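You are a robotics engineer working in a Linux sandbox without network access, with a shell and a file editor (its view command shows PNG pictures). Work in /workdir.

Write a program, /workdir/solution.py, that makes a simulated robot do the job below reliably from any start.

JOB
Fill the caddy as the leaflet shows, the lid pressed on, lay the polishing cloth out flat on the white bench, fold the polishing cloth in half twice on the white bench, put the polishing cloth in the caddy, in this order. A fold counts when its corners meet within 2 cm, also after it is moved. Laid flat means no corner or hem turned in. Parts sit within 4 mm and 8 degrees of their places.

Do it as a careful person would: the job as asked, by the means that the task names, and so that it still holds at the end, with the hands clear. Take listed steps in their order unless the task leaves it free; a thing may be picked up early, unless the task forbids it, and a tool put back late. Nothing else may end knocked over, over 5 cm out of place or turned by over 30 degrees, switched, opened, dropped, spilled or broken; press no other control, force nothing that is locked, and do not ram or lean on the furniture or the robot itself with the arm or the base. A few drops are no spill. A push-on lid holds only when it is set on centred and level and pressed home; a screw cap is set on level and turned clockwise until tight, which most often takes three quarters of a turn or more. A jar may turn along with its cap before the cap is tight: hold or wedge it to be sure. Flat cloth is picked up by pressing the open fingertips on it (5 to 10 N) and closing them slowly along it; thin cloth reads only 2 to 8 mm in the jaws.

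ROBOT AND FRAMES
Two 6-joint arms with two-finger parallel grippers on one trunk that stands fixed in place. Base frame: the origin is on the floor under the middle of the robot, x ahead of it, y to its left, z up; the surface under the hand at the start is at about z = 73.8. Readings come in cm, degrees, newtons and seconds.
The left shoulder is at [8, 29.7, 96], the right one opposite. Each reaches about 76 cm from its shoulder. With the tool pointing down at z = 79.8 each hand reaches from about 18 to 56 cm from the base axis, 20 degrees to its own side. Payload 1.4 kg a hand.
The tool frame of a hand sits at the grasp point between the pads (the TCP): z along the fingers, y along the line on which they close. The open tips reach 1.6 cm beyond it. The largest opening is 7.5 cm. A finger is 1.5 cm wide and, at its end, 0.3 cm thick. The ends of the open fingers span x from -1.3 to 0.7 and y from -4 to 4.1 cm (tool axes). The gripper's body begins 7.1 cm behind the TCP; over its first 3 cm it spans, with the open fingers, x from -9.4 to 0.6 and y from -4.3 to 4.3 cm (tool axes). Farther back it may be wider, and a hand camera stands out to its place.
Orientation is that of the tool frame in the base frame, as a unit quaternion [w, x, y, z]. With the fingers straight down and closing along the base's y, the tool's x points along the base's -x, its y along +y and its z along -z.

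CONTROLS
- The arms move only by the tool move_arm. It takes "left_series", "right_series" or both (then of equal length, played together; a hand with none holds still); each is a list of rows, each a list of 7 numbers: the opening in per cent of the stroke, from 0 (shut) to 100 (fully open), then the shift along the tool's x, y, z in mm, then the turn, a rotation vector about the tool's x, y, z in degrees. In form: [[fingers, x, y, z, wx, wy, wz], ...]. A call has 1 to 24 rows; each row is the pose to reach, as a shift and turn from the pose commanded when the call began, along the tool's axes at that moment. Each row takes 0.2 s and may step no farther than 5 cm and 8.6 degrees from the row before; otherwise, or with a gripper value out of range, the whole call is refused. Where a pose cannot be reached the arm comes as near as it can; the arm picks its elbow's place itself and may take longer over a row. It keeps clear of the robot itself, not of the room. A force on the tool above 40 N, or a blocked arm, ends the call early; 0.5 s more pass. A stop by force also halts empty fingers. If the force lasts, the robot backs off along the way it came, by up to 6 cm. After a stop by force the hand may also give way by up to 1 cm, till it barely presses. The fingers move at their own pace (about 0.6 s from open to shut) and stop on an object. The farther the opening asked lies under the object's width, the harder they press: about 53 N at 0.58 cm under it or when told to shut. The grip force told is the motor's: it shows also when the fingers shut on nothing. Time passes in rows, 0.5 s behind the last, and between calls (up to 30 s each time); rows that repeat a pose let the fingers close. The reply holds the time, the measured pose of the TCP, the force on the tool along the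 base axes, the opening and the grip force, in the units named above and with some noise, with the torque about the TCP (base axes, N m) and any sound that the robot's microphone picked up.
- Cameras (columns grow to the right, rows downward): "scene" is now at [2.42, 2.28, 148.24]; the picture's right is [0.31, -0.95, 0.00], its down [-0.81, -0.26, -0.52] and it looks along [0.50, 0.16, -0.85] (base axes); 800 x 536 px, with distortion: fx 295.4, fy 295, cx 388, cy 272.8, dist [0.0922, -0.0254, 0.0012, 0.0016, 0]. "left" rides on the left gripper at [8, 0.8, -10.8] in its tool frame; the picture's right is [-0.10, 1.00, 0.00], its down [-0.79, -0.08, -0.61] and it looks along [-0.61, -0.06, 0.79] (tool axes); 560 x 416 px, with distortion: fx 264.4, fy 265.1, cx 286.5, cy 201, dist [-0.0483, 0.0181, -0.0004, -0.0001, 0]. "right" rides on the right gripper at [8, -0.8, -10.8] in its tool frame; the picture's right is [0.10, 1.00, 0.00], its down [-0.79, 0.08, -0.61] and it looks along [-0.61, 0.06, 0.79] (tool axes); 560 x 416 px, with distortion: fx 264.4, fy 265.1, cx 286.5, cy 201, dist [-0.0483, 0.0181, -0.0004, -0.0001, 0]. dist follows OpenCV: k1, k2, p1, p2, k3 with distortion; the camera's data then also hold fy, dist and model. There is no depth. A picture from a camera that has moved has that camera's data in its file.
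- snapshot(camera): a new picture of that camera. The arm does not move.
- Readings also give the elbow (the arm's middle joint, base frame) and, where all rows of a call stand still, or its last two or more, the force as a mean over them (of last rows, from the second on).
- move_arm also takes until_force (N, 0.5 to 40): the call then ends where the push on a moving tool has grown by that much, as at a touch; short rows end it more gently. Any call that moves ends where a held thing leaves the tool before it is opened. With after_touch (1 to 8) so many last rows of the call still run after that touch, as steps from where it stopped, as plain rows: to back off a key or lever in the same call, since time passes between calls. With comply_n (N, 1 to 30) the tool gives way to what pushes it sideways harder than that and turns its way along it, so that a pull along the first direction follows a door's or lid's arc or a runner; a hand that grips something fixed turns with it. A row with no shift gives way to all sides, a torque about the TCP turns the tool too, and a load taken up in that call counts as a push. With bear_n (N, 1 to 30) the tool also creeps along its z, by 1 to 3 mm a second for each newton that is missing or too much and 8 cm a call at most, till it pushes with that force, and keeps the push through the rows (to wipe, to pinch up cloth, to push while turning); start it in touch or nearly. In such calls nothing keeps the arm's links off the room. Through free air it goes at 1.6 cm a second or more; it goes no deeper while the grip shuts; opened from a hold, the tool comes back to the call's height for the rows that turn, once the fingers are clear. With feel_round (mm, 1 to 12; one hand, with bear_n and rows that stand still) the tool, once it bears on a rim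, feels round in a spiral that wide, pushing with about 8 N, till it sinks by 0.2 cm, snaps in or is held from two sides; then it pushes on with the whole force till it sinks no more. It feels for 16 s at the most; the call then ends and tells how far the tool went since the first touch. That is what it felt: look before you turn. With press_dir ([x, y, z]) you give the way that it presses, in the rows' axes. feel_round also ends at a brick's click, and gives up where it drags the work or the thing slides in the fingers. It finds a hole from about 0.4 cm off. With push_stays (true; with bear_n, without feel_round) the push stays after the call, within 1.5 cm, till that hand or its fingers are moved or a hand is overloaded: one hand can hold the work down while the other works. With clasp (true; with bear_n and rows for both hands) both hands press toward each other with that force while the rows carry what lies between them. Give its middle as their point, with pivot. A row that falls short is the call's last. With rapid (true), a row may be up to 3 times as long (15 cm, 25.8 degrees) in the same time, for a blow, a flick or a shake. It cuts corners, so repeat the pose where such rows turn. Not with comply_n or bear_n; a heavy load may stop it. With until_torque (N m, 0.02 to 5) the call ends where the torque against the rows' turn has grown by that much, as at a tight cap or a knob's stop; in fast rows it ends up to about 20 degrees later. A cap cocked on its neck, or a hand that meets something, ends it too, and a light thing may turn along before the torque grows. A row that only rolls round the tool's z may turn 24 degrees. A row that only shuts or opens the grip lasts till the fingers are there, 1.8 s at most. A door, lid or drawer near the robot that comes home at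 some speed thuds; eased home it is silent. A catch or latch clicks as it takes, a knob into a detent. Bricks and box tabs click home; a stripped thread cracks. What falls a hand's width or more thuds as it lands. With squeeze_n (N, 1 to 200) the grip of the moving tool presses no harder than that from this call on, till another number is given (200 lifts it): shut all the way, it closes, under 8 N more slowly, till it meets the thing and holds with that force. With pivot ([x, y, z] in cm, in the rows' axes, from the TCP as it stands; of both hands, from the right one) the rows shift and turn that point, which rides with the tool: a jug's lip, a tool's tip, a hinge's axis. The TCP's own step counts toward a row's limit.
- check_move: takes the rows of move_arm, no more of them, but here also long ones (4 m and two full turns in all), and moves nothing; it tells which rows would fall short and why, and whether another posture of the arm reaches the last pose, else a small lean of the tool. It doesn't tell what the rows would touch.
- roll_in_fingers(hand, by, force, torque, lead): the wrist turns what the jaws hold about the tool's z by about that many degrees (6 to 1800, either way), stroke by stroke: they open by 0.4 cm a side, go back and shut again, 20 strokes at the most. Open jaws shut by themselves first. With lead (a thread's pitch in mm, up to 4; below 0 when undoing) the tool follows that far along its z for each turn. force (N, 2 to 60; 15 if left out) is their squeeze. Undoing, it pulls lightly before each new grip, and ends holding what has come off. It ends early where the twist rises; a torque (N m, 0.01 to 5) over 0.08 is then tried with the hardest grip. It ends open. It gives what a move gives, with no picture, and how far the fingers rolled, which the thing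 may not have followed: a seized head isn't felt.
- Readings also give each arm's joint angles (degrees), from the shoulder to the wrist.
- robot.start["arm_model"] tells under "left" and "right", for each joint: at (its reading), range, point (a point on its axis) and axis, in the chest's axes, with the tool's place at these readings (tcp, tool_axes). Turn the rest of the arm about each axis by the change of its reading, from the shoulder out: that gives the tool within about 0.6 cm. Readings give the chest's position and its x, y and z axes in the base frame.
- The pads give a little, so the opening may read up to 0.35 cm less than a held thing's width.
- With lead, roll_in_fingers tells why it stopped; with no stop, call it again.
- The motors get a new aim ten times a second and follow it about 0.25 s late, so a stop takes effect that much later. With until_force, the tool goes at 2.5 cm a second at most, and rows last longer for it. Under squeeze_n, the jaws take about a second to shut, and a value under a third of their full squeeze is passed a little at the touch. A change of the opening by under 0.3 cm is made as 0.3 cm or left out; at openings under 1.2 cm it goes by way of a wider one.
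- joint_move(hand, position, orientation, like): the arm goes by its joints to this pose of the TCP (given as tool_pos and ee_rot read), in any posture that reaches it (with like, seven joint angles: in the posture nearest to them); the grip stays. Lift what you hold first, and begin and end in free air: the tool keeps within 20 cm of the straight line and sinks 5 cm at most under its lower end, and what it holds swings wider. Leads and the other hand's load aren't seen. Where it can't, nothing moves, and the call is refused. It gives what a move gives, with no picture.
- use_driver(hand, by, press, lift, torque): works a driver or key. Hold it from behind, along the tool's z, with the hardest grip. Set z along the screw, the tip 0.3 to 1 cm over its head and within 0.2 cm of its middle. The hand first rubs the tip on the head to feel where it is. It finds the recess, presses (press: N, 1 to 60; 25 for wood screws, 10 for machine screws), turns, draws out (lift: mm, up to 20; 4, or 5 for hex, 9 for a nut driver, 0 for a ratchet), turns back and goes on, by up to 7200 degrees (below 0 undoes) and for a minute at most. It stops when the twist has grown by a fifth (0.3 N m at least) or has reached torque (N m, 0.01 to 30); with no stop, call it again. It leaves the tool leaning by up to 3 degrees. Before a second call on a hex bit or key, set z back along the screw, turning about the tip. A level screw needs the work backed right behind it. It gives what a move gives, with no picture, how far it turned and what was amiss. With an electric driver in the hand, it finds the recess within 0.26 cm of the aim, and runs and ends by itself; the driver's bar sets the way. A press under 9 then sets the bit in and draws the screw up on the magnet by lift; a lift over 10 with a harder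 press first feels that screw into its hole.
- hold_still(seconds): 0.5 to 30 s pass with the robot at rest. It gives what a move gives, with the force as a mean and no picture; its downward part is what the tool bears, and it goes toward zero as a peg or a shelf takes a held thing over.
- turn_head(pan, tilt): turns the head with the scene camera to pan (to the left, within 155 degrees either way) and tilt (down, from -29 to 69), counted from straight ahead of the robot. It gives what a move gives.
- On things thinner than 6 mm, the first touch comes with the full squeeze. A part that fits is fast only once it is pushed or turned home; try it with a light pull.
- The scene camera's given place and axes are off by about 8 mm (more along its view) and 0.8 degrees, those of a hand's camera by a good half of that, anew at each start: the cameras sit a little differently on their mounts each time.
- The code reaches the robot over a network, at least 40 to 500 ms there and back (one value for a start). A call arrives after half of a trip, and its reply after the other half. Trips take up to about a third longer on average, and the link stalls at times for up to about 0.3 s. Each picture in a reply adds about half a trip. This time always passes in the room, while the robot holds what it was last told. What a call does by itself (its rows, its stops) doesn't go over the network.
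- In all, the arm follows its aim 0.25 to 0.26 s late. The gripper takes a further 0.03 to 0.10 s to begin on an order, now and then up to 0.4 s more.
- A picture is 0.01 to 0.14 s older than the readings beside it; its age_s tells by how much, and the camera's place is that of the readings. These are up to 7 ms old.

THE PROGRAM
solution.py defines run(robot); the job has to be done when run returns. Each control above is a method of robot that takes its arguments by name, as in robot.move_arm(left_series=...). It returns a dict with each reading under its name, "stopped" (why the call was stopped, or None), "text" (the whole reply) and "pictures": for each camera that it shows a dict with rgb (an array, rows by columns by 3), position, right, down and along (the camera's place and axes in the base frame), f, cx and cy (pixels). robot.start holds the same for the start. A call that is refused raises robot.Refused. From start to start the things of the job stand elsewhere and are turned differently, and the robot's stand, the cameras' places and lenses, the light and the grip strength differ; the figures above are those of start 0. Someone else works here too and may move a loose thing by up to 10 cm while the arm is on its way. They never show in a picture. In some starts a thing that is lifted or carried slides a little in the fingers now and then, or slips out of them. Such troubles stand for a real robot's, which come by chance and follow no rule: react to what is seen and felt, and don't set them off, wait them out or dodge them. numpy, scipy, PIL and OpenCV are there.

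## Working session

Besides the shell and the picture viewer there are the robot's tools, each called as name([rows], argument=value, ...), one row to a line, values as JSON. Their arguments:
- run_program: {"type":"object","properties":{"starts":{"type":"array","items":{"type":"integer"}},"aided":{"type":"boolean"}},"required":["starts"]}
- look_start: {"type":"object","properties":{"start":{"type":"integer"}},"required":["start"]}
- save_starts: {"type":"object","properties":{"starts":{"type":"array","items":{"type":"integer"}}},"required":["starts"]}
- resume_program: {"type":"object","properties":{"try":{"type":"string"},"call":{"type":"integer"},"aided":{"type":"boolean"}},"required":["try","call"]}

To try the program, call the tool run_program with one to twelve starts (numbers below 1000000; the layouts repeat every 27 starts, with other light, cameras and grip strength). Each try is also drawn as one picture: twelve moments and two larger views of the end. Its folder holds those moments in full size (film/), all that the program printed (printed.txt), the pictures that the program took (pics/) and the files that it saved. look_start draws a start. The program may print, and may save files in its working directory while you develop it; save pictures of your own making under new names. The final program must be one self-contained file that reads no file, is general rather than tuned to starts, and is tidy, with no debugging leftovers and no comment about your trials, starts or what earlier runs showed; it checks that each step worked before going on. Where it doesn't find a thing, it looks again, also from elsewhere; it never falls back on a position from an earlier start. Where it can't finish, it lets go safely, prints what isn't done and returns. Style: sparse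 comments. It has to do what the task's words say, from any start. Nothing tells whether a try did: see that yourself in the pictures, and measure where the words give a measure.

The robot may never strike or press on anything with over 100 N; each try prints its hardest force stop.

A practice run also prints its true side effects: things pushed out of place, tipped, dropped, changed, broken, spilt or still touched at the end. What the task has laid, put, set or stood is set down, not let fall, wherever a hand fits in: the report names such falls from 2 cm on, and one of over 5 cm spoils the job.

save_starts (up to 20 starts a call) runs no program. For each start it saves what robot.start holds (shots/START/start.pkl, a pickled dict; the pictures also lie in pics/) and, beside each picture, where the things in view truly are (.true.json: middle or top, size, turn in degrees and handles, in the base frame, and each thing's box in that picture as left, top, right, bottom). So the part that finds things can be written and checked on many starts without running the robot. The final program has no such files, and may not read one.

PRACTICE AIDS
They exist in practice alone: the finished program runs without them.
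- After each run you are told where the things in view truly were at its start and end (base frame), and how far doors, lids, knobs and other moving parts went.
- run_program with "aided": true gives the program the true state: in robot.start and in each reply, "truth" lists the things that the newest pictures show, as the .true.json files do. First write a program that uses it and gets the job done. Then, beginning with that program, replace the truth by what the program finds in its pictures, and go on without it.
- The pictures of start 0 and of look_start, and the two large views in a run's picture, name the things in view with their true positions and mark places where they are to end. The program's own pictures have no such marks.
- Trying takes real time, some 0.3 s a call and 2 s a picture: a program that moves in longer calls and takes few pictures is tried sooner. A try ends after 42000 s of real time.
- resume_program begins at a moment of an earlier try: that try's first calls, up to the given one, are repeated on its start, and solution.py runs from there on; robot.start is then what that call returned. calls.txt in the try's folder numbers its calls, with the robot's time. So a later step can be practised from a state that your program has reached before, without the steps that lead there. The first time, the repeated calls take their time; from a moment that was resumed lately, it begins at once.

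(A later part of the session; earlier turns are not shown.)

```bash
cd /workdir/dev; cat hands.py
```

```text
# ---------------------------------------------------------------- pinching and carrying cloth

PINCH_TILTS = (0, 12, -12, 24, 35, -24, 46, -35)
LEAST_GAP = 0.07
MARGIN = 1.1
BANK = 50
WIDE = 7.0
FARTHEST = 80
BENCH_FRICTION = 1.1


def lowest_tip(R):
    """From the TCP to where the shut fingers would touch the bench."""
    tips = FINGER_OUTLINE[2:5] * [1, 0, 1] @ R.T
    weight = np.exp((tips[:, 2].min() - tips[:, 2]) / 0.25)
    return np.r_[(weight @ tips / weight.sum())[:2], tips[:, 2].min()]


def stance_at(point, azimuth, tilt=0.0, bank=0.0):
    return np.r_[point, azimuth, tilt, bank]


def moved(stance, shift):
    return np.r_[stance[:3] + shift, stance[3:]]


def banked(stance, bank):
    return np.r_[stance[:5], bank]


def gone_along(stance, corner, found):
    """The stance, gone along with a corner to where that was found."""
    offset = stance[:3] - corner.point
    point = found.at(offset @ corner.along, offset @ corner.inward)
    return np.r_[point[:2], stance[2], stance[3] + wrap(heading(found.inward) - heading(corner.inward)), stance[4:]]


def drawn_back(stance):
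    """From where the hand's camera has the spot in view."""
    return moved(stance, (UP - toward(stance[3]) * np.tan(np.radians(max(stance[4], 0)))) * 5.5)


def withdrawn(stance, outward):
    return moved(stance, outward * 3.8 + UP * 2.0) * [1, 1, 1, 1, 1, 0.7]


def drag_at(corner):
    """The force with which a fingertip sweeps toward a corner, for each newton that it presses."""
    return BENCH_FRICTION * unit(0.27 * corner.inward - corner.along) - UP


class Sweep(namedtuple("Sweep", "start end aside bite bank short low thickness dislike width pointed hand tilt", defaults=[None, False, None, 0])):
    """A grip that leaves no kink: the lower finger slides along a hem, toward a corner, and gradually under it."""

    def stance(self, corner, along, inward, height, bank):
        point = corner.at(along, inward, height)
        ahead = heading(point - arm_root(self.hand))
        return stance_at(point, ahead + wrap(heading(corner.along) - ahead), self.tilt, bank * corner.spin)

    def opened(self, corner, along, inward, height, bank, gap=WIDE):
        """With the tip of the lower finger at this place."""
        slope = np.radians(bank)
        return self.stance(corner, along, inward + np.cos(slope) * gap / 2, height + np.sin(slope) * (gap / 2 + 0.3), bank)

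    def watching(self, corner):
        return self.stance(corner, *((4, -1) if self.width else (-1, 0)), 0, 0)

    def closing(self, corner, gap):
        rise = 1 - 0.7 * gap / WIDE
        return self.opened(corner.pointed() if self.pointed else corner, self.aside,
                           self.bite * np.sqrt(1 + self.pointed) + 0.3 * rise, rise, self.bank, gap)

    def course(self, corner, bank=15, shares=(0, 0.12, 0.42, 0.75, 1)):
        way = [self.opened(corner, self.start + share * (self.end - self.start), np.interp(share, (0.05, 1), (-0.5, self.bite)),
                           np.interp(share, (0.75, 1), (0, 0.2)), np.interp(share, (0.45, 0.95), (bank, self.bank))) for share in shares]
        return way + [self.closing(corner, WIDE)]

    def holding(self, corner, back, rise, bank):
        """With the held hem over a corner's hem, or some way inward of it and higher."""
        return self.stance(corner.pointed() if self.pointed else corner, self.aside, self.short + back, self.low + rise, bank)


class Pincher(Packer):
    """Works with stances: the fingertips' place, then the tool's azimuth, tilt and bank."""

    def __init__(self, robot):
        super().__init__(robot)
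        self.stance, self.wary = {}, 0.0

    def clash(self, between):
        return 0.4 * max(0, 4 + self.wary - between) ** 2 if between > 1.5 else np.inf

    def reach(self, hand, stance):
        """Joint readings for a stance, and how far the fingers have to lean outward to get there."""
        ahead = heading(stance[:3] - arm_root(hand))
        axes = rot_z(np.clip(stance[3] - ahead, -118, 118)) @ rot_x(stance[5]) @ tool_axes(0, stance[4])

        def leaning(lean):
            R = rot_z(ahead) @ rot_y(-lean) @ axes
            T = pose(R, stance[:3] - lowest_tip(R))
            q = self.solve(hand, T, False)
            slack = np.minimum(q - JOINT_MIN, JOINT_MAX - q)[1:5].min()
            return q, 0.0 if slack > 2.5 else 0.01 + norm((self.world.tool(hand, q) - T)[:3, 3])

        misses = {}
        for lean in range(0, 100, 8):
            q, misses[lean] = leaning(lean)
            if not misses[lean]:
                for less in (4, 2, 1) if lean else ():
                    nearer, miss = leaning(lean - less)
                    q, lean = (q, lean) if miss else (nearer, lean - less)
                return q, lean
        lean = min(misses, key=misses.get)
        return leaning(lean)[0], lean if misses[lean] < 0.1 else np.inf

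    def tips(self, hand):
        tool = self.tool(hand)
        return tool[:3, 3] + lowest_tip(tool[:3, :3])

    def eased(self, hand, stance):
        """The stance, banked away from the robot so that it needs less of a lean."""
        away, best = np.sign(left_of(toward(stance[3])) @ (stance[:3] - arm_root(hand))), (np.inf, stance)
        for change in range(0, 64, 4):
            if change < best[0]:
                trial = banked(stance, stance[5] + away * change)
                best = min(best, (change + 2.5 * self.reach(hand, trial)[1], trial), key=by_score)
        return best[1]

    def strain(self, hand, way, exact):
        """How awkward it is for an arm to pass through these stances, the first ones with no lean. Also gives its balls."""
        qs, cost, inward = [], 0.0, np.sign(way[-1][5]) * left_of(toward(way[-1][3]))
        for stance in [*way, withdrawn(way[-1], -inward)]:
            q, lean = self.reach(hand, stance)
            low = stance[2] < self.world.level + 3.5
            twisted = max(abs(stance[3] - heading(stance[:3] - arm_root(hand))), abs(q[5]) + 2, 100) - 100
            if np.isinf(lean) or (low and twisted > 23) or (len(qs) < exact and lean > 3):
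                return np.inf, None
            qs.append(q)
            cost += (lean / (35 if low else 200)) ** 2 + (twisted / (25 if low else 60)) ** 2
        if way[-1][5]:
            fingers = fk(hand, qs[-2])[:3, 2]
            cost += (max(0, abs(way[-1][5]) - np.degrees(np.arctan2(fingers @ inward, -fingers[2]))) / 12) ** 1.5
        room = self.room(hand, qs, 1.5 if way[-1][5] else 4.0, skip=[OTHER[hand], "cloth"]).min()
        if exact > 1:
            room = min(room, *self.room(hand, qs[:exact], WIDE, skip=[OTHER[hand], "cloth"]))
            cost += self.reach(hand, way[-1])[1] / 5
        if exact:
            hovering = self.reach(hand, drawn_back(way[0]))[0]
            cost += 3 * max(0, -self.room(hand, [hovering], 4.0, skip=[OTHER[hand], "cloth"])[0])
        return (cost + 6 * max(0, 1 + self.wary / 2 - room), [arm_balls(hand, q) for q in qs]) if room > 0.2 else (np.inf, None)

    def choose(self, ways, leeway, pinching=True, flip=0.0, passing=()):
        """Turns each hand within the leeway, and tilts it, so that its way can be gone. Gives (cost, ways)."""
        found = {}
        for hand, way in ways.items():
            way, found[hand] = np.array(way), []
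            if norm((way[:, :3] - arm_root(hand)) * LEVEL).max() > FARTHEST:
                return np.inf, None
            roll = way[0, 3] - heading(way[0, :3] - arm_root(hand))
            trials = [(2 * (off / leeway) ** 2 + ((tilt - way[0, 4]) / 45) ** 2 + flip * turn / 180 + (BANK - bank) / 9, off, turn, tilt, bank)
                      for off in np.linspace(-leeway, leeway, 9 if leeway > 30 else 5) for turn in (0, 180)[:1 + pinching]
                      for tilt in PINCH_TILTS for bank in (BANK, 40, 30, 15)[:4 if way[-1, 5] else 1]]
            for cost, off, turn, tilt, bank in sorted(trials):
                azimuths = way[:, 3] + (wrap(roll + off + turn) - roll if pinching else off)
                banks = np.r_[way[0, 5], np.clip(way[1:, 5], -bank, bank)] * (-1 if turn else 1)
                trial = np.c_[way[:, :3], azimuths, [tilt] * len(way), banks]
                strain, balls = self.strain(hand, trial, pinching)
                strain += max([self.clash(apart(balls[0], other)) for other in passing if balls], default=0)
                if strain < np.inf:
                    found[hand].append((cost + strain, {hand: trial}, balls))
                if len(found[hand]) >= (4 if passing else 16 * len(ways)):
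                    break
            if not found[hand]:
                return np.inf, None
        if len(ways) == 1:
            return min(found[hand], key=by_score)[:2]
        best = (np.inf, None)
        for a, b in sorted(itertools.product(*found.values()), key=lambda pair: pair[0][0] + pair[1][0]):
            if a[0] + b[0] < best[0]:
                best = min(best, (a[0] + b[0] + self.clash(min(map(apart, a[2], b[2]))), {**a[1], **b[1]}), key=by_score)
        return best

    def carry(self, ways, step=2.0, free=False):
        """Takes the hands together through their stances."""
        rows = {hand: [] for hand in ways}
        for goals in zip(*ways.values()):
            changes = np.array([goal - self.stance[hand] for hand, goal in zip(ways, goals)])
            count = int(max(norm(changes[:, :3]).max() / step, np.abs(changes[:, 3:]).max() / 6)) + 1
            for hand, goal in zip(ways, goals):
                between = np.linspace(self.stance[hand], goal, count + 1)[1:]
                rows[hand] += [(self.reach(hand, stance)[0], self.grip[hand]) for stance in between]
                self.stance[hand] = goal
        for hand, series in rows.items() if free else []:
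            before, (last, grip) = series[-2][0] if len(series) > 1 else self.q[hand], series.pop()
            series += [(before + share * (last - before), grip) for share in (0.45, 0.8, 1)]
        for _ in range(3):
            why = self.follow(rows, free)
            if not why or "left the tool" not in why:
                break
            done = np.argmin(sum(norm(np.array([q for q, _ in rows[hand]]) - self.q[hand]) for hand in ways))
            rows = {hand: series[done:] for hand, series in rows.items()}
        for hand in ways if why else []:
            self.stance[hand] = np.r_[self.tips(hand), self.stance[hand][3:]]
        return why

    def hover(self, hand, stance, opening):
        self.stance[hand] = drawn_back(stance)
        if self.travel(hand, self.reach(hand, self.stance[hand])[0], opening):
            self.wary = min(self.wary + 1.5, 4.5)
            raise Slip(f"the {hand} hand didn't get to the cloth")

    def touch(self, hand, stance, force):
        """Sets the fingertips down and presses on."""
        self.carry({hand: [moved(stance, UP * 3), moved(stance, UP * 1.4)]}, 1.2, free=True)
        dbg("touch", self, hand, self.tips(hand) - self.stance[hand][:3])
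        if norm((self.tips(hand) - stance[:3]) * LEVEL) > 0.2:
            self.carry({hand: [moved(stance, UP * 1.1)]}, free=True)
        self.carry({hand: [stance]}, 0.5)
        for _ in range(3):
            q = self.reach(hand, stance)[0]
            self.play({hand: [(self.pushing(hand, q, -UP * force), self.grip[hand])] * 2})
            sunk = stance[2] - self.tips(hand)[2]
            if sunk < 0.2:
                break
            stance = moved(stance, -UP * sunk)
        dbg("touch", self, hand, self.tips(hand) - self.stance[hand][:3])

    def bear(self, rows, force, **options):
        """Presses on through each hand's rows of (stance, opening)."""
        return self.play({hand: [(self.pushing(hand, self.reach(hand, stance)[0], -UP * force), gap) for stance, gap in series]
                          for hand, series in rows.items()}, **options)

    def pinch(self, stances, inward, grip):
        """The outer finger pushes the cloth's edge up against the inner one; then the jaws shut in the air."""
        def closing(stance, gap):
            return moved(stance, inward * (opening - gap) / 2)

        opening = grip.bite + MARGIN
        for hand, stance in stances.items():
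            self.touch(hand, stance, grip.force)
        for gap in np.linspace(opening, grip.half, 5)[1:]:
            for _ in range(3):
                if not self.bear({hand: [(closing(stance, gap), gap)] * 2 for hand, stance in stances.items()}, grip.force, squeeze_n=8):
                    break
        dbg("half", self, stances)
        stances = {hand: closing(stance, grip.half) for hand, stance in stances.items()}
        self.stance.update(stances)
        self.carry({hand: [moved(stance, (UP + inward * 0.75) * grip.lift)] for hand, stance in stances.items()}, 1.0)
        self.play({hand: [(self.order[hand], 0.0)] * 2 for hand in stances})
        self.carry({hand: [moved(stance, UP * 2 + inward * 1.5)] for hand, stance in stances.items()}, 1.0)
        dbg("pinch", self, stances)

    def climbed(self, hand):
        """How much of the lower finger's end the cloth hides."""
        view, tool, run = self.look(hand), self.tool(hand), np.arange(0, 3.5, 0.1)
        pad = np.c_[0.6 + 0 * run, -np.sign(tool[2, 1]) * (WIDE / 2 + 0.05 + 0.08 * run), 1.55 - run]
        return 0.1 * np.sum(sample(yellowness(view), view.project(apply(tool, pad))) > 0.3)

    def wedging(self, grip, corner):
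        """Near 1, the drag bends the arm down as much as the bench bends it up, and the fingertip jams."""
        q = self.reach(grip.hand, grip.course(corner)[3])[0]
        rise = jacobian(grip.hand, q)[2]
        return 1 + (rise @ self.give(grip.hand, q, drag_at(corner))) / (rise @ self.give(grip.hand, q, UP))

    def sweep(self, grip, corner, bank, press, least):
        hand, start = grip.hand, grip.course(corner, bank)[0]
        self.grip[hand] = WIDE
        self.touch(hand, start, 4)
        corner = corner.shifted(UP * (self.tips(hand)[2] - start[2]))
        shares = np.linspace(0, 1, 22)
        *stroke, end = grip.course(corner, bank, shares)
        push = np.outer(np.interp(shares, (0.75, 1), (press, 0)), drag_at(corner))
        if self.follow({hand: [(self.reach(hand, stance)[0], WIDE) for stance in stroke]}, False, {hand: push}):
            return
        self.stance[hand] = stroke[-1]
        self.carry({hand: [end]}, 0.5)
        climbed = self.climbed(hand)
        dbg("tell", self, "under", hand, corner)
        if climbed >= least:
            self.follow({hand: [(self.reach(hand, grip.closing(corner, gap))[0], gap) for gap in np.linspace(WIDE, 1, 13)]}, False)
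            self.stance[hand] = grip.closing(corner, 0)
            self.follow({hand: [(self.reach(hand, self.stance[hand])[0], 0.0)] * 3}, False, squeeze_n=8)
            self.jaws(hand, 0.0)
        dbg("sweep", self, hand, bank, self.gap(hand), float(climbed))

    def has_cloth(self, hand):
        return self.grip[hand] == 0 and self.gap(hand) > LEAST_GAP

    def let_go(self, hands, outward, opening=4.0):
        """Opens the jaws and draws them off the cloth's edge."""
        self.play({hand: [(self.order[hand], opening)] * 2 for hand in hands})
        ends = {hand: withdrawn(self.stance[hand], outward) for hand in hands}
        self.carry({hand: [end, np.r_[moved(end, UP * 5 - outward * 2)[:5], 0]] for hand, end in ends.items()}, 1.0)

    def vantage(self, hands, eyes, point, passing=()):
        """Takes a hand's camera to the best of these (cost, place), to look at a point. Gives that hand, if any."""
        best = (10, None, None)
        for hand, (cost, eye), turn, dip in itertools.product(hands, eyes, (0, 25, -25, 50, -50), (13, 21)):
            ray = unit(point - eye)
            ahead, aside, up = rot_z(-heading(ray) - turn) @ ray
            R = tool_axes(heading(ray) + turn, np.degrees(np.arctan2(ahead, -up)) - dip)
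            q = self.solve(hand, pose(R, eye - R @ self.world.mount(hand)[:3, 3])) if abs(aside) < 0.45 and cost < best[0] else None
            room = 0 if q is None else self.room(hand, [q], STROKE, skip=[OTHER[hand], "cloth"])[0]
            if room > 1.5:
                cost += max(0, 1.5 - self.distance(np.linspace(point + UP, eye, 30), ["cloth"]).min()) + max(0, 3 - room)
                cost += abs(turn) / 100 + (q[5] / 120) ** 2 + np.abs(q - self.q[hand]).max() / 200
                cost += max([self.clash(apart(arm_balls(hand, q), arm_balls(OTHER[hand], other))) for other in passing], default=0)
                best = min(best, (cost, hand, q), key=by_score)
        _, hand, q = best
        dbg("watch", self, best[0])
        if hand:
            self.park([] if passing else [OTHER[hand]], passing=[q])
            with contextlib.suppress(Blocked):
                return None if self.travel(hand, q, STROKE) else hand

    def make_way(self, ways):
        for hand, way in ways.items() if len(ways) == 1 else []:
            self.park([OTHER[hand]], passing=[self.reach(hand, stance)[0] for stance in way])
```

```bash
cd /workdir/dev; cat outline.py
```

```text
# ---------------------------------------------------------------- the cloth's outline

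CLOTH_SIDE = 29.7
FOLDED = 14.4
LEVEL = np.array([1.0, 1.0, 0.0])


def left_of(v):
    return np.cross(UP, v)


def yellowness(view):
    r, g, b = cv2.split(view.smooth / view.white.astype(np.float32))
    return (np.minimum(r, g) - b) / (0.5 * (r + g) + 0.04)


class Vertex:
    """A tip of the outline; square tells how much it looks like a free corner of the cloth."""

    def __init__(self, index, point, inward, square):
        self.index, self.point, self.inward, self.square = index, point, inward, square


class Corner:
    """A square corner, with the ways along one of its hems and inward from that hem."""

    def __init__(self, point, along, inward):
        self.point, self.along, self.inward = point, along, inward
        self.diagonal, self.spin = unit(along + inward), np.sign(left_of(along) @ inward)

    def at(self, along, inward, up=0.0):
        return self.point + self.along * along + self.inward * inward + UP * up

    def turned(self):
        return Corner(self.point, self.inward, self.along)

    def shifted(self, by):
        return Corner(self.point + by, self.along, self.inward)

    def swung(self, angle, pivot):
        R = rot_z(angle)
        return Corner(pivot + R @ (self.point - pivot), R @ self.along, R @ self.inward)

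    def pointed(self):
        """With its diagonal as the way inward."""
        return self.swung(-45 * self.spin, self.point)


def hems_of(quad):
    """Each side's two corners, anticlockwise."""
    return [(Corner(a, unit(b - a), left_of(unit(b - a))), Corner(b, unit(a - b), left_of(unit(b - a))))
            for a, b in zip(quad, np.roll(quad, -1, 0))]


def square_hems(T, side):
    return hems_of(apply(T, np.array([[-1, -1, 0], [1, -1, 0], [1, 1, 0], [-1, 1, 0]]) * side / 2))


def facing(hems):
    """Each corner with the one that it meets when the cloth is folded over from its hem."""
    return [list(zip(ends, mates[::-1])) for ends, mates in zip(hems, hems[2:] + hems[:2])]


def line_strength(image, plain):
    """How clearly fine edges run down an image, against the grain of its plain part."""
    fine = ndimage.gaussian_filter(image, 1.2, order=(0, 1)) - ndimage.gaussian_filter(image, (1.2, 4), order=(0, 1))
    strokes = [ndimage.rotate(np.pad(np.ones((31, 1)), ((0, 0), (15, 15))), angle, reshape=False, order=1) for angle in range(-24, 25, 8)]
    strength = np.max([np.abs(cv2.filter2D(fine, -1, stroke / stroke.sum())) for stroke in strokes], 0)
    return strength / max(np.median(strength[plain]), 0.0025)


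def stagger(view, corner):
    """How far apart the layers' edges lie at a corner, in a view along its hem."""
    run, off = np.meshgrid(np.arange(-2, 5, 0.05), np.arange(-2, 6.5, 0.05), indexing="ij")
    px = view.project(corner.at(run[..., None], off[..., None], 0.5))
    rich, plain = sample(yellowness(view), px), (run > 2.5) & (off > 3)
    cloth = ndimage.binary_opening(rich > 0.6 * np.median(rich[plain]), iterations=2)
    lines = line_strength(np.log(sample(np.float32(view.rgb).sum(2), px) + 20), plain) > 4
    lines |= line_strength(np.float32(cloth) / 6, plain) > 4
    window = (run < 3) & ndimage.binary_erosion(view.shows(px), iterations=12, border_value=1)
    edges = off[lines & window & ndimage.binary_dilation(cloth, iterations=2)]
    dbg("stagger", None, view, px, lines & window & ndimage.binary_dilation(cloth, iterations=2))
    return np.ptp(edges) - 0.35 if len(edges) else np.nan


class Outline:
    """The cloth's rim in one picture, laid onto a level plane; it runs anticlockwise."""

    CELL, STEP = 0.125, 0.25

    def __init__(self, view, plane, half, bare):
        self.plane, self.half = plane, np.array(half, float)
        grid = plane_grid(plane, half, self.CELL)
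        px = view.project(grid)
        self.known = view.shows(px) & (apply(inv(view.T), grid)[..., 2] > 1) & (sample(np.float32(bare), px) > 0.5)
        rich = yellowness(view)
        rough = cloth_mask(view, bare & view.clear)
        full = np.median(rich[rough]) if rough.any() else 1.0
        near = cv2.dilate(np.uint8(rough), np.ones((5, 5), np.uint8))
        self.mask = ndimage.binary_fill_holes((sample(rich * near, px) > 0.42 * full) & self.known)
        shade = np.log(sample(np.float32(view.smooth[..., :2] / view.white[..., :2]).sum(2), px) + 0.05)
        self.relief = ndimage.gaussian_gradient_magnitude(shade, 1.5) / self.CELL
        self.area = self.mask.sum() * self.CELL ** 2
        self.inside = cv2.distanceTransform(np.uint8(np.pad(self.known, 1)), cv2.DIST_L2, 3)[1:-1, 1:-1] * self.CELL
        rims = cv2.findContours(np.uint8(self.mask), cv2.RETR_EXTERNAL, cv2.CHAIN_APPROX_NONE)[0]
        self.rims = [self.trace(rim) for rim in sorted(rims, key=cv2.contourArea, reverse=True) if len(rim) > 50]
        self.points, self.seen = self.rims[0] if self.rims else (np.zeros((0, 3)), np.zeros(0, bool))

    def trace(self, rim):
        cells = rim[::-1 if cv2.contourArea(rim, True) > 0 else 1, 0, ::-1].astype(float)
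        cells = ndimage.gaussian_filter1d(cells, 1.2, axis=0, mode="wrap")
        run = np.r_[0, np.cumsum(norm(np.diff(cells, axis=0)))] * self.CELL
        cells = np.column_stack([np.interp(np.arange(0, run[-1], self.STEP), run, c) for c in cells.T])
        return self.place(cells), sample(self.inside, cells[:, ::-1]) > 0.4

    def place(self, cells):
        return apply(self.plane, np.c_[cells * self.CELL - self.half, np.zeros(len(cells))])

    def cells(self, points):
        return ((apply(inv(self.plane), points)[..., :2] + self.half) / self.CELL)[..., ::-1]

    def share(self, points):
        """How many of these points show, and how many of those show cloth, as shares."""
        px = self.cells(points)
        known = sample(self.inside, px) > 0.2
        return known.mean(), (sample(np.float32(self.mask), px) * known).sum() / max(known.sum(), 1)

    def stretch(self, index, first, last):
        return self.points[(index + np.arange(round(first / self.STEP), round(last / self.STEP) + 1)) % len(self.points)]

    def vertices(self):
        P, found = self.points, []
        legs = [unit(np.roll(P, -k * 10, 0) - P) for k in (1, -1)]
        bend = np.degrees(np.arctan2(np.cross(legs[0], legs[1])[:, 2], (legs[0] * legs[1]).sum(1))) % 360
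        for i in np.flatnonzero((bend == ndimage.minimum_filter1d(bend, 17, mode="wrap")) & (bend < 145) & self.seen):
            ahead, behind = self.stretch(i, 0.75, 6), self.stretch(i, -6, -0.75)[::-1]
            ways = [unit(leg[-1] - leg[0]) for leg in (ahead, behind)]
            crooked = max(np.abs((leg - leg[0]) @ left_of(way)).max() for leg, way in zip((ahead, behind), ways))
            angle = np.degrees(np.arccos(ways[0] @ ways[1]))
            flaws = ((angle - 90) / 16) ** 2 + ((bend[i] - 94) / 18) ** 2 + (crooked / 0.4) ** 2
            found.append(Vertex(i, P[i], unit(legs[0][i] + legs[1][i]), 1 / (1 + flaws)))
        return found

    def bulge(self, a, b):
        """How far the rim strays from the straight line between two vertices."""
        count = len(self.points)
        between = self.points[(a.index + np.linspace(0, wrap(b.index - a.index, count), 40).astype(int)) % count]
        return np.abs((between - a.point) @ left_of(unit(b.point - a.point))).max()

    def quad(self):
        """The corners, anticlockwise, of the four straight sides that fit the rim best."""
        P, normals, offsets = self.points, [], []
        way = unit(np.roll(P, -8, 0) - np.roll(P, 8, 0))
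        yaw = np.degrees(np.angle(np.exp(4j * np.arctan2(way[:, 1], way[:, 0])).sum())) / 4
        for along in map(toward, yaw + np.arange(0, 360, 90)):
            x, y = (P[way @ along >= min(0.8, np.sort(way @ along)[-3])] @ axis for axis in (along, left_of(along)))
            slope, offset = 0.0, np.median(y)
            for scale in (1.0, 0.5, 0.3):
                slope, offset = np.polyfit(x, y, 1, w=1 / np.hypot(scale, y - slope * x - offset))
            normals.append((left_of(along) - slope * along)[:2])
            offsets.append(offset)
        return np.array([np.r_[np.linalg.pinv([normals[k - 1], normals[k]]) @ [offsets[k - 1], offsets[k]], P[0, 2]] for k in range(4)])

    def hems(self):
        return hems_of(self.quad())

    def hem(self, side):
        return min(self.hems(), key=lambda ends: ends[0].inward @ side)

    def lack(self, corner):
        """How far the cloth stays behind a square corner, along its diagonal."""
        offsets = np.vstack([self.points] + [P for P, _ in self.rims[1:]]) - corner.point
        return (offsets[norm(offsets) < 10] @ corner.diagonal).min(initial=10)

    def stray(self, a, b):
        """How far the rim strays from the side between two corners, apart from its ends."""
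        run, off = np.array([a.along, a.inward]) @ (self.points - a.point).T
        return np.abs(off[(run > 5.5) & (run < norm(a.point - b.point) - 5.5) & (off < 7)]).max(initial=0)

    def ruffle(self, a, b):
        """How much a ridge or edge shows along the inside of a side, as where the hem is turned in."""
        band = np.array([[a.at(run, off) for off in np.arange(1.2, 6, 0.2)] for run in np.linspace(3, norm(a.point - b.point) - 3, 30)])
        return np.median(sample(self.relief, self.cells(band)).max(1))

    def flaw(self, sides):
        """Over 1 if this isn't the cloth halved once toward each of the sides, or spread out but for its corners."""
        hems = self.hems()
        wrong = [norm(a.point - b.point) - (FOLDED if any(abs(a.along @ side) > 0.7 for side in sides) else CLOTH_SIDE) for a, b in hems]
        lack, stray = max(self.lack(a) for a, _ in hems), max(self.stray(a, b) for a, b in hems)
        dbg("flaw", self, wrong, lack, stray)
        return max(np.abs(wrong).max() / 1.3, lack / (1.5 if sides else 3.6), stray / 1.3)

    def tip(self, point, inward, within=3.5):
        """The outermost seen point of the rim near this one, or None."""
        best = None
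        for P, seen in self.rims:
            depth = (P - point) @ inward
            peak = depth == ndimage.minimum_filter1d(depth, 17, mode="wrap")
            for p in P[peak & ndimage.minimum_filter1d(seen, 3, mode="wrap") & (norm((P - point) * LEVEL) < within)]:
                best = p if best is None or norm(p - point) < norm(best - point) else best
        return best

    def corner(self, near, width=None):
        """Finds a square corner again by its hem and the edges that show at the hem's ends; or gives None."""
        if not self.rims:
            return None
        P = np.vstack([P[seen] for P, seen in self.rims])
        N = np.vstack([left_of(unit(np.roll(P, -3, 0) - np.roll(P, 3, 0)))[seen] for P, seen in self.rims])
        for band in (6.0, 3.5, 2.0, 1.0, 0.6, 0.5):
            edges = [near, near.turned()] + ([Corner(near.at(width, 0), near.inward, -near.along)] if width else [])
            rows, misses = [np.diag([0.05, 0.05, 6.0])], [np.zeros(3)]
            for edge in edges:
                run, off = np.array([edge.along, edge.inward]) @ (P - edge.point).T
                on = (np.abs(off) < band) & (N @ edge.inward > 0.9) & (run > 1 - band)
                on &= run < (14 if not width else width if edge is near else 9)
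                on &= on.sum() >= 5
                if edge is near and not on.any():
                    return None
                weight = np.interp(run[on], [1, 4, 8, 14], [0.2, 1, 1, 0.6]) / np.hypot(1, 3 * off[on] / band)
                weight /= 1 if edge.point is near.point else 2
                turn = left_of(P[on] - near.point) @ edge.inward
                rows.append(np.c_[np.tile(edge.inward[:2], (on.sum(), 1)), turn] * weight[:, None])
                misses.append(off[on] * weight)
            dx, dy, turn = np.linalg.lstsq(np.vstack(rows), np.concatenate(misses), rcond=None)[0]
            near = Corner(near.point + [dx, dy, 0], *np.array([near.along, near.inward]) @ rot_z(np.degrees(turn)).T)
        return near
```

```bash
cd /workdir/dev; cat rig.py; cat cdbg.py; cat debug.py
```

```text
# ---------------------------------------------------------------- looking and moving

class Rig(Arms):
    """The arms and cameras in the room; poses here are true ones, as far as the pictures tell."""

    def __init__(self, robot):
        super().__init__(robot)
        views = {hand: View(robot.snapshot(camera=hand)["pictures"][hand]) for hand in HANDS}
        self.world = World({hand: inv(fk(hand, self.q[hand])) @ views[hand].told for hand in HANDS})
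        self.world.q = self.q
        self.white = {}
        self.heap = np.zeros((0, 3))
        self.fingers_seen = {}
        for hand, view in views.items():
            view.hand, view.q = hand, self.q[hand]
            self.fingers_seen[hand] = self.gap(hand) > 7 and self.world.observe_fingers(view, self.gap(hand)) > 0.7

    @property
    def bench(self):
        return self.world.place("bench")

    def tool(self, hand):
        return self.world.tool(hand, self.q[hand])

    def solve(self, hand, T, strict=True):
        q = ik(hand, T, strict)
        if q is None:
            return None
        q = q - self.world.joint_error(hand, q)
        if strict and ((q < JOINT_MIN) | (q > JOINT_MAX)).any():
            return None
        return np.clip(bent(q, JOINT_MIN[2]), JOINT_MIN, JOINT_MAX)

    def at_rest(self, hand, view):
        before, self.q[hand] = self.q[hand], ik(hand, view.told @ inv(self.world.mounts[hand]), False)
        return row_share(hand, before, self.q[hand]) < 0.04

    def look(self, hand=None):
        camera = hand or "scene"
        for _ in range(4):
            view = View(self.robot.snapshot(camera=camera)["pictures"][camera])
            if not hand or self.at_rest(hand, view):
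                break
        view.hand = hand
        if hand:
            view.q = self.q[hand]
            self.world.arm_moved(hand, view.q)
            if not self.fingers_seen[hand] and self.gap(hand) > 4 and not self.world.riders(hand):
                self.fingers_seen[hand] = self.world.observe_fingers(view, self.gap(hand)) > 0.7
        view.T = self.world.camera(view)
        back = inv(view.T)
        hidden = view.hull(apply(back, SHELF.corners + SHELF_AT), 3) & (hand is None)
        for other in HANDS:
            for points in gripper_parts(self.gap(other)):
                hidden |= view.hull(apply(back @ self.tool(other), points), 4)
            q = self.q[other] + self.world.joint_error(other, self.q[other])
            for a, b, radius in limbs(other, q) if other != hand else []:
                hidden |= view.hull(apply(back, np.vstack([a + BALL * (radius + 0.7), b + BALL * (radius + 0.7)])), 3)
        view.clear = ~hidden
        if "bench" in self.world.slot:
            self.balance(view)
        dbg("look", self, view)
        return view

    def balance(self, view):
        white, weight = bench_white(view, self.bench, ~self.cover(view, "bench"))
        total, sum_ = self.white.get(view.hand, (1e-3, 1e-3 * np.percentile(view.smooth, 70, axis=(0, 1))))
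        self.white[view.hand] = total, sum_ = total + weight, sum_ + weight * white
        view.white = sum_ / total

    def cover(self, view, name):
        """The pixels in which other things stand before this one."""
        def far(thing):
            return norm(self.world.place(thing)[:2, 3] - view.T[:2, 3])

        mask = np.zeros_like(view.clear)
        for other, on in self.world.on.items():
            if other in (name, "leaflet", self.world.on.get(name)) or self.world.on.get(name) in HANDS:
                continue
            if name in ("bench", "caddy") or on in HANDS or far(other) < far(name) - 1:
                mask |= view.hull(apply(inv(view.T) @ self.world.place(other), SHAPES[other].corners), 2)
        return mask

    def observe(self, view, name, need=0.5, commit=True):
        clear = view.clear
        edge_maps(view)
        view.clear = clear & ~self.cover(view, name)
        support = self.world.observe(view, name, need, commit)
        dbg("observe", self, view, name, support)
        view.clear = clear
        return support

    def in_sight(self, view, name):
        px = view.project(apply(self.world.place(name), np.vstack([P for _, P, _ in SHAPES[name].skin()])))
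        return (view.shows(px) * (sample(np.float32(self.cover(view, name)), px) < 0.5)).mean()

    def distance(self, points, skip=(), low=0.0):
        """From points to the walls and to whatever stands on the bench."""
        local = apply(inv(self.bench), points)
        room = np.minimum(BENCH_HALF[0] - local[..., 0], BENCH_HALF[1] - local[..., 1]) - 1.0
        beside = local[..., 1] + BENCH_HALF[1]
        room = np.minimum(room, np.maximum(beside + 1, local[..., 2] - 4))
        room = np.minimum(room, np.maximum(beside + 12, local[..., 2] - 19))
        for name in self.world.on:
            if name in skip or self.world.on[name] in HANDS:
                continue
            local = apply(inv(self.world.place(name)), points)
            if name == "leaflet":
                top = LEAFLET_FACE[2]
                before = local @ unit([-top[2], 0, top[0]])
                room = np.minimum(room, np.max([before, np.abs(local[..., 1]) - top[1], local[..., 2] - top[2]], 0) - 1)
            else:
                if name == "caddy":
                    in_tray = TRAY_HALF - np.abs(local - TRAY_MIDDLE)[..., :2].max(-1)
                    local[..., 2] += low + np.clip(in_tray, 0, CADDY_TOP - CADDY_FLOOR)
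                near = (local[..., 2] ** 2 < 400) & (norm(local[..., :2]) < SHAPES[name].radius + 8)
                room[near] = np.minimum(room[near], SHAPES[name].distance(local[near]))
        if len(self.heap) and "cloth" not in skip:
            room = np.minimum(room, spatial.cKDTree(self.heap).query(points, distance_upper_bound=11)[0] - 2.5)
        return np.minimum(room, 8)

    def rooms(self, hand, qs, gap, load=None, skip=()):
        """Free space round the arm and its load, for each set of joint readings: to things, the trunk and the other arm."""
        qs = [q + self.world.joint_error(hand, q) for q in qs]
        local = np.vstack(gripper_parts(gap))
        grounded = local[:, 2] > -2
        if load is not None:
            local, grounded = np.vstack([local, load]), np.r_[grounded, np.ones(len(load), bool)]
        balls = [limb_balls(hand, q) for q in qs]
        points = np.array([np.vstack([b, apply(fk(hand, q), local)]) for q, (b, _) in zip(qs, balls)])
        radii = np.r_[balls[0][1], np.zeros(len(local))]
        low = 1.3 * np.r_[0 * balls[0][1], grounded]
        things = (np.minimum(self.distance(points, skip, low), points[..., 2] - self.world.level + low) - radii).min(1)
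        outer, size = points[:, 15:], radii[15:] + np.where(radii[15:] == CAMERA_SIZE, 4.0, 1.5)
        own = np.minimum(SHELF.distance(outer - SHELF_AT), norm(outer - arm_root(hand) + UP * 2) - 6) - size
        own = np.minimum(own.min(1), (norm(points[..., :2] - [-2, 0]) - radii).min(1) - 6)
        other, between = OTHER[hand], np.full(len(qs), 8.0)
        if other not in skip:
            centres, sizes = limb_balls(other, self.q[other])
            jaws = apply(fk(other, self.q[other]), np.vstack(gripper_parts(self.gap(other)))[::3])
            balls = np.c_[np.vstack([centres, jaws]), np.r_[sizes, np.ones(len(jaws))]]
            between = [apart(np.c_[P, radii], balls) - 3.5 for P in points]
        return np.c_[things, own, between]

    def room(self, *arguments, **options):
        return self.rooms(*arguments, **options).min(1)

    def load(self, hand):
        for name in self.world.riders(hand):
            return apply(inv(self.tool(hand)) @ self.world.place(name), SHAPES[name].corners)
        return None

    def line(self, hand, goal, step=2.0, start=None, ease=True):
        """Joint readings along a straight way."""
        start = self.tool(hand) if start is None else start
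        d = untwist(inv(start) @ goal)
        length = max(norm(d[:3]) / step, norm(d[3:]) / (2.2 * step), 0.01)
        t = np.linspace(0, 1, int(np.ceil(length)) + 1)[1:]
        if ease:
            t = np.r_[t[:-1], 1 - 0.25 * t[0], 1]
        return [self.solve(hand, blend(start, goal, k), False) for k in t]

    def go(self, hand, qs, grip=None, **options):
        grip = self.grip[hand] if grip is None else grip
        return self.follow({hand: [(q, grip) for q in qs]}, **options)

    def glide(self, hand, goal, step=1.5, grip=None, **options):
        return self.go(hand, self.line(hand, goal, step), grip, **options)

    def jaws(self, hand, grip, rows=2, **options):
        return self.play({hand: [(self.order[hand], grip)] * rows}, **options)

    def detours(self, hand, ends):
        """Ways by the joints between two sets of readings, from the lowest to the most roundabout."""
        for out in (0, 9):
            for height, draw_in in ((0, 0), (8, 0), (12, 0), (16, 0), (20, 0), (25, 0), (25, 0.3), (34, 0.3)):
                sides = []
                for q in ends:
                    T = self.world.tool(hand, q)
                    up = shifted(T, UP * max(0, self.world.level + height - T[2, 3]) + [out * (T[0, 3] < 32), 0, 0])
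                    sides.append([q] + self.line(hand, up, 1.5, T, False))
                middle = through(sides[0][-1], sides[1][-1])
                middle += np.outer(np.sin(np.linspace(0, np.pi, len(middle))), [0, -110, 60, 0, 0, 0]) * draw_in
                yield np.vstack([sides[0], middle, sides[1][::-1]])
        dice = np.random.default_rng(0)
        for _ in range(80 * (not self.world.riders(hand))):
            yield through(ends[0], *(0.8 * a + 0.2 * b + dice.normal(0, 18, 6) for a, b in (ends, ends[::-1])), ends[1])

    def route(self, hand, goal, gap, load=None, skip=()):
        """The first way to the goal that has room to spare, else the one with most room."""
        ends = [self.q[hand], goal]
        tight = self.rooms(hand, ends, gap, load, skip)
        best = (-np.inf, None)
        for way in self.detours(hand, ends):
            way = np.clip([bent(q, JOINT_MIN[2]) for q in way], JOINT_MIN, JOINT_MAX)
            tips = np.array([fk(hand, q)[:3, 3] for q in way])
            allowed = np.min([tight[k] + 0.15 * norm(tips - tips[-k])[:, None] - 0.3 for k in (0, 1)], 0)
            spare = (self.rooms(hand, way, gap, load, skip) - np.minimum(allowed, 1.8)).min()
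            if spare > best[0]:
                best = (spare, way)
            if spare > 0:
                break
        dbg("route", self, hand, len(best[1]), best[0], tight.min(1))
        if best[0] < -1.6:
            raise Blocked(f"the {hand} arm has no free way")
        return thinned(hand, best[1], 0.82 if self.synced[hand] and best[0] > 0 else 0.4)

    def travel(self, hand, goal, grip=None, load=None, skip=()):
        """Takes a hand to a pose, or to joint readings, round whatever is in its way."""
        goal = goal if goal.ndim == 1 else self.solve(hand, goal, False)
        load = self.load(hand) if load is None else load
        for _ in range(4):
            why = self.go(hand, self.route(hand, goal, max(self.gap(hand), grip or 0), load, skip), grip)
            if not why and not self.synced[hand] and self.room(hand, [self.q[hand]], self.gap(hand), load)[0] > 1.5:
                self.sync(hand)
            if not why or not why.startswith("short"):
                return why
            # Held off by the robot's own body: lifting the wrist frees the camera.
            self.go(hand, [np.clip(self.q[hand] - [0, 0, 0, 24, 0, 0], JOINT_MIN - 2, JOINT_MAX)])
        return why

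    def hides(self, hand, q, watch):
        """The share of the watched points that the arm hides from the head."""
        eye = np.array([2.0, 0.0, 148.0])
        centres, radii = limb_balls(hand, q)
        centres = np.vstack([centres, apply(fk(hand, q), [[-3, 0, -6], [0, 0, -1]])]) - eye
        aside = norm(np.cross(unit(watch - eye)[:, None], centres)) - np.r_[radii, 7, 5]
        return (aside.min(1) < 2.5).mean()

    def park(self, hands=HANDS, watch=None, passing=()):
        """Draws arms back to where they hide least of the watched points, and let the other arm pass."""
        if watch is None:
            watch = plane_grid(self.bench @ pose(p=[-13, 0, 0]), (20, 45), 5).reshape(-1, 3)
        for hand in hands:
            qs = [np.array([heading(self.bench[:3, 0]) + SIDE[hand] * turn, *bend, 0, 0])
                  for turn in (-60, -25, -10, 5, 25, 50, 80) for bend in ((-48, 100, 80), (-45, 130, 50), (15, 85, 55))]
            qs = [q for q in qs if abs(q[0]) < JOINT_MAX[0]]
            room = self.room(hand, qs, STROKE, skip=[OTHER[hand]])
            cost = [20 * self.hides(hand, q, watch) + max(0, 5 - free) + 0.004 * np.abs(q - self.q[hand]).max()
                    + 0.5 * (q[1] > 0) for q, free in zip(qs, room)]
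            for other in passing:
                cost += np.maximum([7 - apart(arm_balls(hand, q), arm_balls(OTHER[hand], other)) for q in qs], 0)
            for k in np.argsort(cost)[:3]:
                with contextlib.suppress(Blocked):
                    if np.abs(qs[k] - self.q[hand]).max() < 5 or not self.travel(hand, qs[k]):
                        break


def through(*stops):
    return np.vstack([np.linspace(a, b, int(np.abs(b - a).max() / 2) + 2) for a, b in zip(stops, stops[1:])])


def thinned(hand, way, pace=0.82):
    """As few of the joint readings as make rows of a good length, with a soft end."""
    kept = [way[0]]
    for q, following in zip(way[1:], way[2:]):
        if row_share(hand, kept[-1], following) > pace:
            kept.append(q)
    return kept[1:] + [0.25 * kept[-1] + 0.75 * way[-1], way[-1]]


def _DL(rig, p):
    a = apply(inv(rig.bench), p); return np.round(np.stack([a[..., 0] + BENCH_HALF[0], BENCH_HALF[1] - a[..., 1], a[..., 2]], -1), 1)
def _corners(rig):
    c = _D.truth.get('polishing cloth')
    if not c or 'own_corners' not in c: return None
    return np.array(c['own_corners']) + apply(rig.world.place('caddy'), UP * 1.5) - _D.truth['caddy']['centre']
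def _meet(P):
    if P is None: return ''
    D = spatial.distance.cdist(P, P)
    return 'MEET %s all %.1f xy %.1f' % (np.round(min([D[0, 1], D[2, 3]], [D[0, 3], D[1, 2]], key=max), 1), D.max(), spatial.distance.pdist(P[:, :2]).max())
def dbg_flaw(o, *m): o.measures = m
def dbg_cloth(rig, o, sides):
    v = _D.view; S = 6
    d, l = np.meshgrid(np.arange(47, -3, -1 / S), np.arange(-1, 64, 1 / S), indexing='ij')
    im = sample(v.rgb, v.project(apply(rig.bench, np.stack([d - BENCH_HALF[0], BENCH_HALF[1] - l, 0 * d], -1))))
    def px(p): a = _DL(rig, v.at_height(v.project(p), rig.world.level)); return np.array([int((a[1] + 1) * S), int((47 - a[0]) * S)])
    for t in o.vertices(): cv2.putText(im, '%.0f' % (100 * t.square), tuple(px(t.point - t.inward * 2) + [-8, 4]), 0, 0.45, (255, 0, 0), 1)
    P = _corners(rig); f = o.flaw(sides)
    for k, p in enumerate(P if P is not None else []):
        cv2.circle(im, tuple(px(p)), 2, (0, 0, 255), -1); cv2.putText(im, str(k), tuple(px(p) + [3, -3]), 0, 0.4, (0, 0, 255), 1)
    dbg('image', rig, 'top', im)
    say('CLOTH', len(sides), 'area %.2f' % (o.area / CLOTH_SIDE ** 2), 'flaw', float(f), *[np.round(m, 1) for m in o.measures if f < 3], *(('open', _D.truth['polishing cloth']['lies_open'], np.round(P[:, 2] - rig.world.level, 1) if f < 3 else '', _meet(P) if sides else '') if P is not None else ()))
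    if f < 1.5 or not getattr(_D, 'once', 0): _D.once = 1; dbg('stage', rig, 's%d' % _D.calls); _D.notes.pop()
    _D.notes.append('%s%.0f' % ('aFG'[len(sides)], 100 * o.area / CLOTH_SIDE ** 2))
    _D.n = getattr(_D, 'n', 0) + 1
    if _D.n > globals().get('MAXN', 99) or (globals().get('STRICT') and sides and f > 1): raise KeyError('enough')
def dbg_close(rig, v, o): o.view = v
def dbg_corner(rig, o, c, f):
    im = sample(o.view.rgb, o.view.project(plane_grid(o.plane, o.half, o.CELL)))
    def px(p): return tuple(np.round((apply(inv(o.plane), p)[:2] + o.half) / o.CELL).astype(int)[::-1].tolist())
    cv2.circle(im, px(c.point), 2, (255, 0, 0), -1)
    for leg in (f.along, f.inward) if f else []: cv2.line(im, px(f.point), px(f.point + 6 * leg), (0, 0, 255), 1)
    P = _corners(rig); b = ''; A = np.array([c.along, c.inward, UP])
    if P is not None and f:
        low = P[P[:, 2] < rig.world.level + 2.5]; b = (f.point - low[np.argmin(norm((low - f.point) * LEVEL))]) if len(low) else np.zeros(3)
        _D.bias = {**getattr(_D, 'bias', {}), o.view.hand: b * LEVEL * (norm(b * LEVEL) < 2)}; b = np.round(A @ b, 1)
    say('  corner', f and np.round(A @ (f.point - c.point), 1)[:2], 'seen-true', b)
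    cv2.imwrite('k%03d.jpg' % _D.calls, im[::-1, ::-1, ::-1])
def dbg_hold(rig, value, cost, hold): say('  hold', float(value), float(cost), *['%s %s %.2f' % (h[0], _DL(rig, t.point)[:2], getattr(t, 'square', 9)) for h, t in hold.items()])
def _ways(rig, ways): return ['%s %s>%s roll %.0f>%.0f tilt %d bank %d lean %s' % (h[0], *[_DL(rig, s[:3])[:2].round().astype(int) for s in w[[0, -1]]], *[s[3] - heading(s[:3] - arm_root(h)) for s in w[[0, -1]]], w[0, 4], w[-1, 5], rig.reach(h, w[-1])[1]) for h, w in (ways or {}).items()]
def dbg_lay(rig, cost, ways): say('  lay', float(cost), *_ways(rig, ways))
def dbg_half(rig, S): _D.half = {h: '%.1f/%.0f' % (rig.gap(h), rig.state[h + '_finger_force']) for h in S}
def dbg_pinch(rig, S): say('  pinch', *['%s %s %.2f %s' % (h[0], _D.half[h], rig.gap(h), s[3:].round()) for h, s in S.items()], getattr(_D, 'level', ''))
def _fmt(v): return '[' + ' '.join('%.1f' % x for x in v) + ']'
def dbg_end(rig):
    rig.look(); say('END', _meet(_corners(rig))); _D.notes.append(_meet(_corners(rig)))
def dbg_tell(rig, tag, hand, c):
    if not globals().get('DOWN'): return
    v = _D.view if tag == 'under' else rig.look(hand); cv2.imwrite('m%03d.jpg' % _D.calls, v.rgb[40:380, 95:475, ::-1]); P = _corners(rig); A = np.array([c.along, c.inward, UP]); o = rig.grounded(c.point)
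    if P is not None: say('T', hand[0], tag, '%.2f' % rig.gap(hand), 'tip', _fmt(A @ (rig.tips(hand) - o)), 'b %d l' % rig.stance[hand][5], rig.reach(hand, rig.stance[hand])[1], *['%d' % k + _fmt(A @ (p - o)) for k, p in enumerate(P) if norm((p - c.point) * LEVEL) < (17 if rig.sides else 9)], _meet(P) if tag == 'off' else '')
def dbg_site(rig, cost, T): say('SITE', float(cost), T[:2, 3].round(), round(heading(T[:3, 0])))
def _plan(p):
    if not p: return ''
    if isinstance(p[0], list): return ' '.join('%s t%d' % (g.hand[0], g.tilt) for g, c, m in p[0]) + ' pin t%d tow %d' % (p[1][4], p[2])
    return '%s t%d a%.0f at %s in %d pin t%d' % (p[0].hand[0], p[0].tilt, p[0].aside, p[1].point[:2].astype(int), heading(p[1].inward), p[3][4])
def dbg_fold(rig, cost, p): say('FOLD', float(cost), _plan(p) if cost < 1e9 else '')
def dbg_lack(rig, lack):
    P = _corners(rig); say('  lack', lack, *(['D %.1f/%.1f z' % (norm((P[0] - P[2])[:2]), norm((P[1] - P[3])[:2])), _fmt(P[:, 2] - rig.world.level), np.argmin(norm(P - rig.tips(_D.view.hand)))] if P is not None else []))
def dbg_align(rig, turn, shift): say('  align', turn, np.round(shift, 1))
def dbg_shoved(rig, m): say('  shoved', *map(_fmt, m))

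def dbg_watch(rig, c): say('  watch', float(c))
def dbg_side(rig, hand, c):
    v = rig.look(OTHER[hand]); x, y = v.project(c.at(0, 0, 2)).astype(int); cv2.imwrite('w%03d.jpg' % _D.calls, cv2.resize(cv2.getRectSubPix(v.rgb, (190, 130), (float(x), float(y)))[..., ::-1], None, fx=2, fy=2, interpolation=cv2.INTER_CUBIC))
    P = _corners(rig); A = np.array([c.along, c.inward, UP]); o = rig.grounded(c.point)
    if P is not None: say('W eye', _fmt(A @ (v.T[:3, 3] - o)), 'tip', _fmt(A @ (rig.tips(hand) - o)), *['%d' % k + _fmt(A @ (p - o)) for k, p in enumerate(P)])
def dbg_stagger(_, v, px, m):
    im = sample(v.rgb, px); b = im.copy(); b[m] = (255, 0, 0); cv2.imwrite('e%03d.jpg' % _D.calls, np.hstack([im, b])[::-1, :, ::-1])
def dbg_apart(rig, c, w):
    P = _corners(rig); A = np.array([c.along, c.inward, UP])
    say('V', _D.view.hand, 'eye', _fmt(A @ (_D.view.T[:3, 3] - c.point)), 'w %.1f' % w, *(['true %.1f' % np.ptp(P @ c.inward), _meet(P)] if P is not None else []), 'C', _fmt([*c.point, heading(c.along), c.spin]))


import time as _time, pickle as _pickle, os as _os, traceback as _tb
np.set_printoptions(precision=2, suppress=True, linewidth=200)
_N = {'tin':'beeswax tin','lid':'tin lid','brush':'round wax brush','flask':'small oil flask','cork':'cork block','stand':'brush stand','caddy':'caddy','cloth':'polishing cloth'}
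class _D:
    log = None; calls = 0; truth = {}; clock = 0; replies = []; last = {}; notes = []; mates = {}
class Spy:
    def __init__(self, robot):
        self.r = robot; self.start = robot.start; self.Refused = robot.Refused; self.note(robot.start, 'start', {})
    def note(self, r, name, k):
        t = r.get('truth')
        for x in ((t['things'] if isinstance(t, dict) else t) if t else []):
            _D.truth[x['name'] + ('_top' if 'top' in x else '')] = x
        _D.clock = r.get('clock', _D.clock); _D.last = r
        slim = {a: b for a, b in r.items() if a not in ('pictures', 'text')}
        slim['pictures'] = {c: {a: b for a, b in p.items() if a != 'rgb'} for c, p in r.get('pictures', {}).items()}
        _D.replies.append((name, k, slim))
        odd = {a: b for a, b in slim.items() if b and not a.startswith(('left_', 'right_', 'chest', 'head', 'clock', 'truth', 'pictures', 'arm_model')) and 'joints allow' not in a and 'stops so far' not in a}
        if odd and _D.calls > getattr(_D, 'quiet', 0): _D.quiet = _D.calls + 6 * ('stopped' not in odd); say('  !', str(odd).replace(' hand out of reach, approached as far as the arm can', '')[:110])
    def __getattr__(self, name):
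        def f(**k):
            if _time.time() - _D.t0 > globals().get('LIMIT', 3000): raise KeyError('time')
            r = getattr(self.r, name)(**k); _D.calls += 1; self.note(r, name, k); return r
        return f
def say(*a):
    if _D.log is None: _D.log = open('log.txt', 'w')
    print('%d %.0fs' % (_D.calls, _D.clock), *[('%.2f' % x if isinstance(x, float) else x) for x in a], file=_D.log, flush=True)
def _err(rig, name):
    t = _D.truth.get(_N.get(name))
    if t is None or name not in rig.world.on: return ''
    return 'err %s' % (apply(rig.world.place(name), UP * SHAPES[name].height / 2) - t['centre'])
def dbg(kind, rig, *a):
    if kind == 'follow':
        paths, why = a
        say('    follow', *['%s n%d %s' % (h[0], len(p), rig.q[h] - p[-1][0]) for h, p in paths.items()], why or '')
    elif kind == 'look':
        a[0].n = _D.calls; _D.view = a[0]
        _D.replies[-1][2]['view'] = dict(T=a[0].T, white=getattr(a[0], 'white', None), q=dict(rig.q), bench=rig.bench if 'bench' in rig.world.slot else None, tools={h: rig.tool(h) for h in HANDS}, gaps={h: rig.gap(h) for h in HANDS}, clear=np.packbits(a[0].clear), things={n: rig.world.place(n) for n in rig.world.on})
    elif kind == 'observe':
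        view, name, support = a
        say('   obs', view.hand, name, float(support), _err(rig, name))
        if support < 0.62:
            im = view.rgb.copy(); im[~view.clear] //= 2
            for p in np.round(edge_pixels(view, SHAPES[name], inv(view.T) @ rig.world.place(name))[1]).astype(int): im[p[1]:p[1] + 2, p[0]:p[0] + 2] = (255, 0, 255)
            cv2.imwrite('o%03d_%s.jpg' % (view.n, name), im[:, :, ::-1])
    elif kind == 'track': say('  track', a[0].hand, a[1], float(a[2]), a[3] is not None and a[3][:3, 3], a[3] is not None and a[3][2, 2] < .9 and 'LYING')
    elif kind == 'route': say('   route', a[0], a[1], float(a[2]), a[3])
    elif kind == 'plan':
        b = a[1]; say('PLAN', a[0], float(b[0]), *((b[1], b[2].tilt, b[2].azimuth, b[3], b[4] is not None and b[4][:3, 3]) if len(b) > 2 else a[2:]))
    elif kind == 'at': say('  at', a[1], (rig.tool(a[0]) - a[2])[:3, 3], rig.state[a[0] + '_wrist_force'])
    elif kind == 'align': say('  align', *a)
    elif kind == 'say': say('  ', a[1], rig.tool(a[0])[:3, 3], rig.gap(a[0]), rig.state[a[0] + '_wrist_force'])
    elif kind == 'slip': say('SLIP', a[0]); _D.notes.append('%d:%s' % (_D.calls, a[0]))
    elif kind == 'stage':
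        say('STAGE', *a); _D.notes.append('%s@%d' % (a[0], _D.calls))
        _pickle.dump({k: v.__dict__ if k == 'world' else v for k, v in rig.__dict__.items() if k not in ('robot', 'state')}, open('state_%s.pkl' % a[0], 'wb'))
    elif kind == 'image': cv2.imwrite('c%03d_%s.jpg' % (_D.calls, a[0]), a[1][:, :, ::-1])
    elif 'dbg_' + kind in globals(): globals()['dbg_' + kind](rig, *a)
    else: say(kind, *a)
_run = run
def run(robot):
    t = _D.t0 = _time.time()
    try:
        _run(Spy(robot))
    except Exception:
        say(_tb.format_exc()); print(_tb.format_exc().splitlines()[-1])
    print(' '.join(_D.notes)[-400:], 'real %.0fs' % (_time.time() - t))
    _pickle.dump(_D.replies, open('replies.pkl', 'wb'))
```

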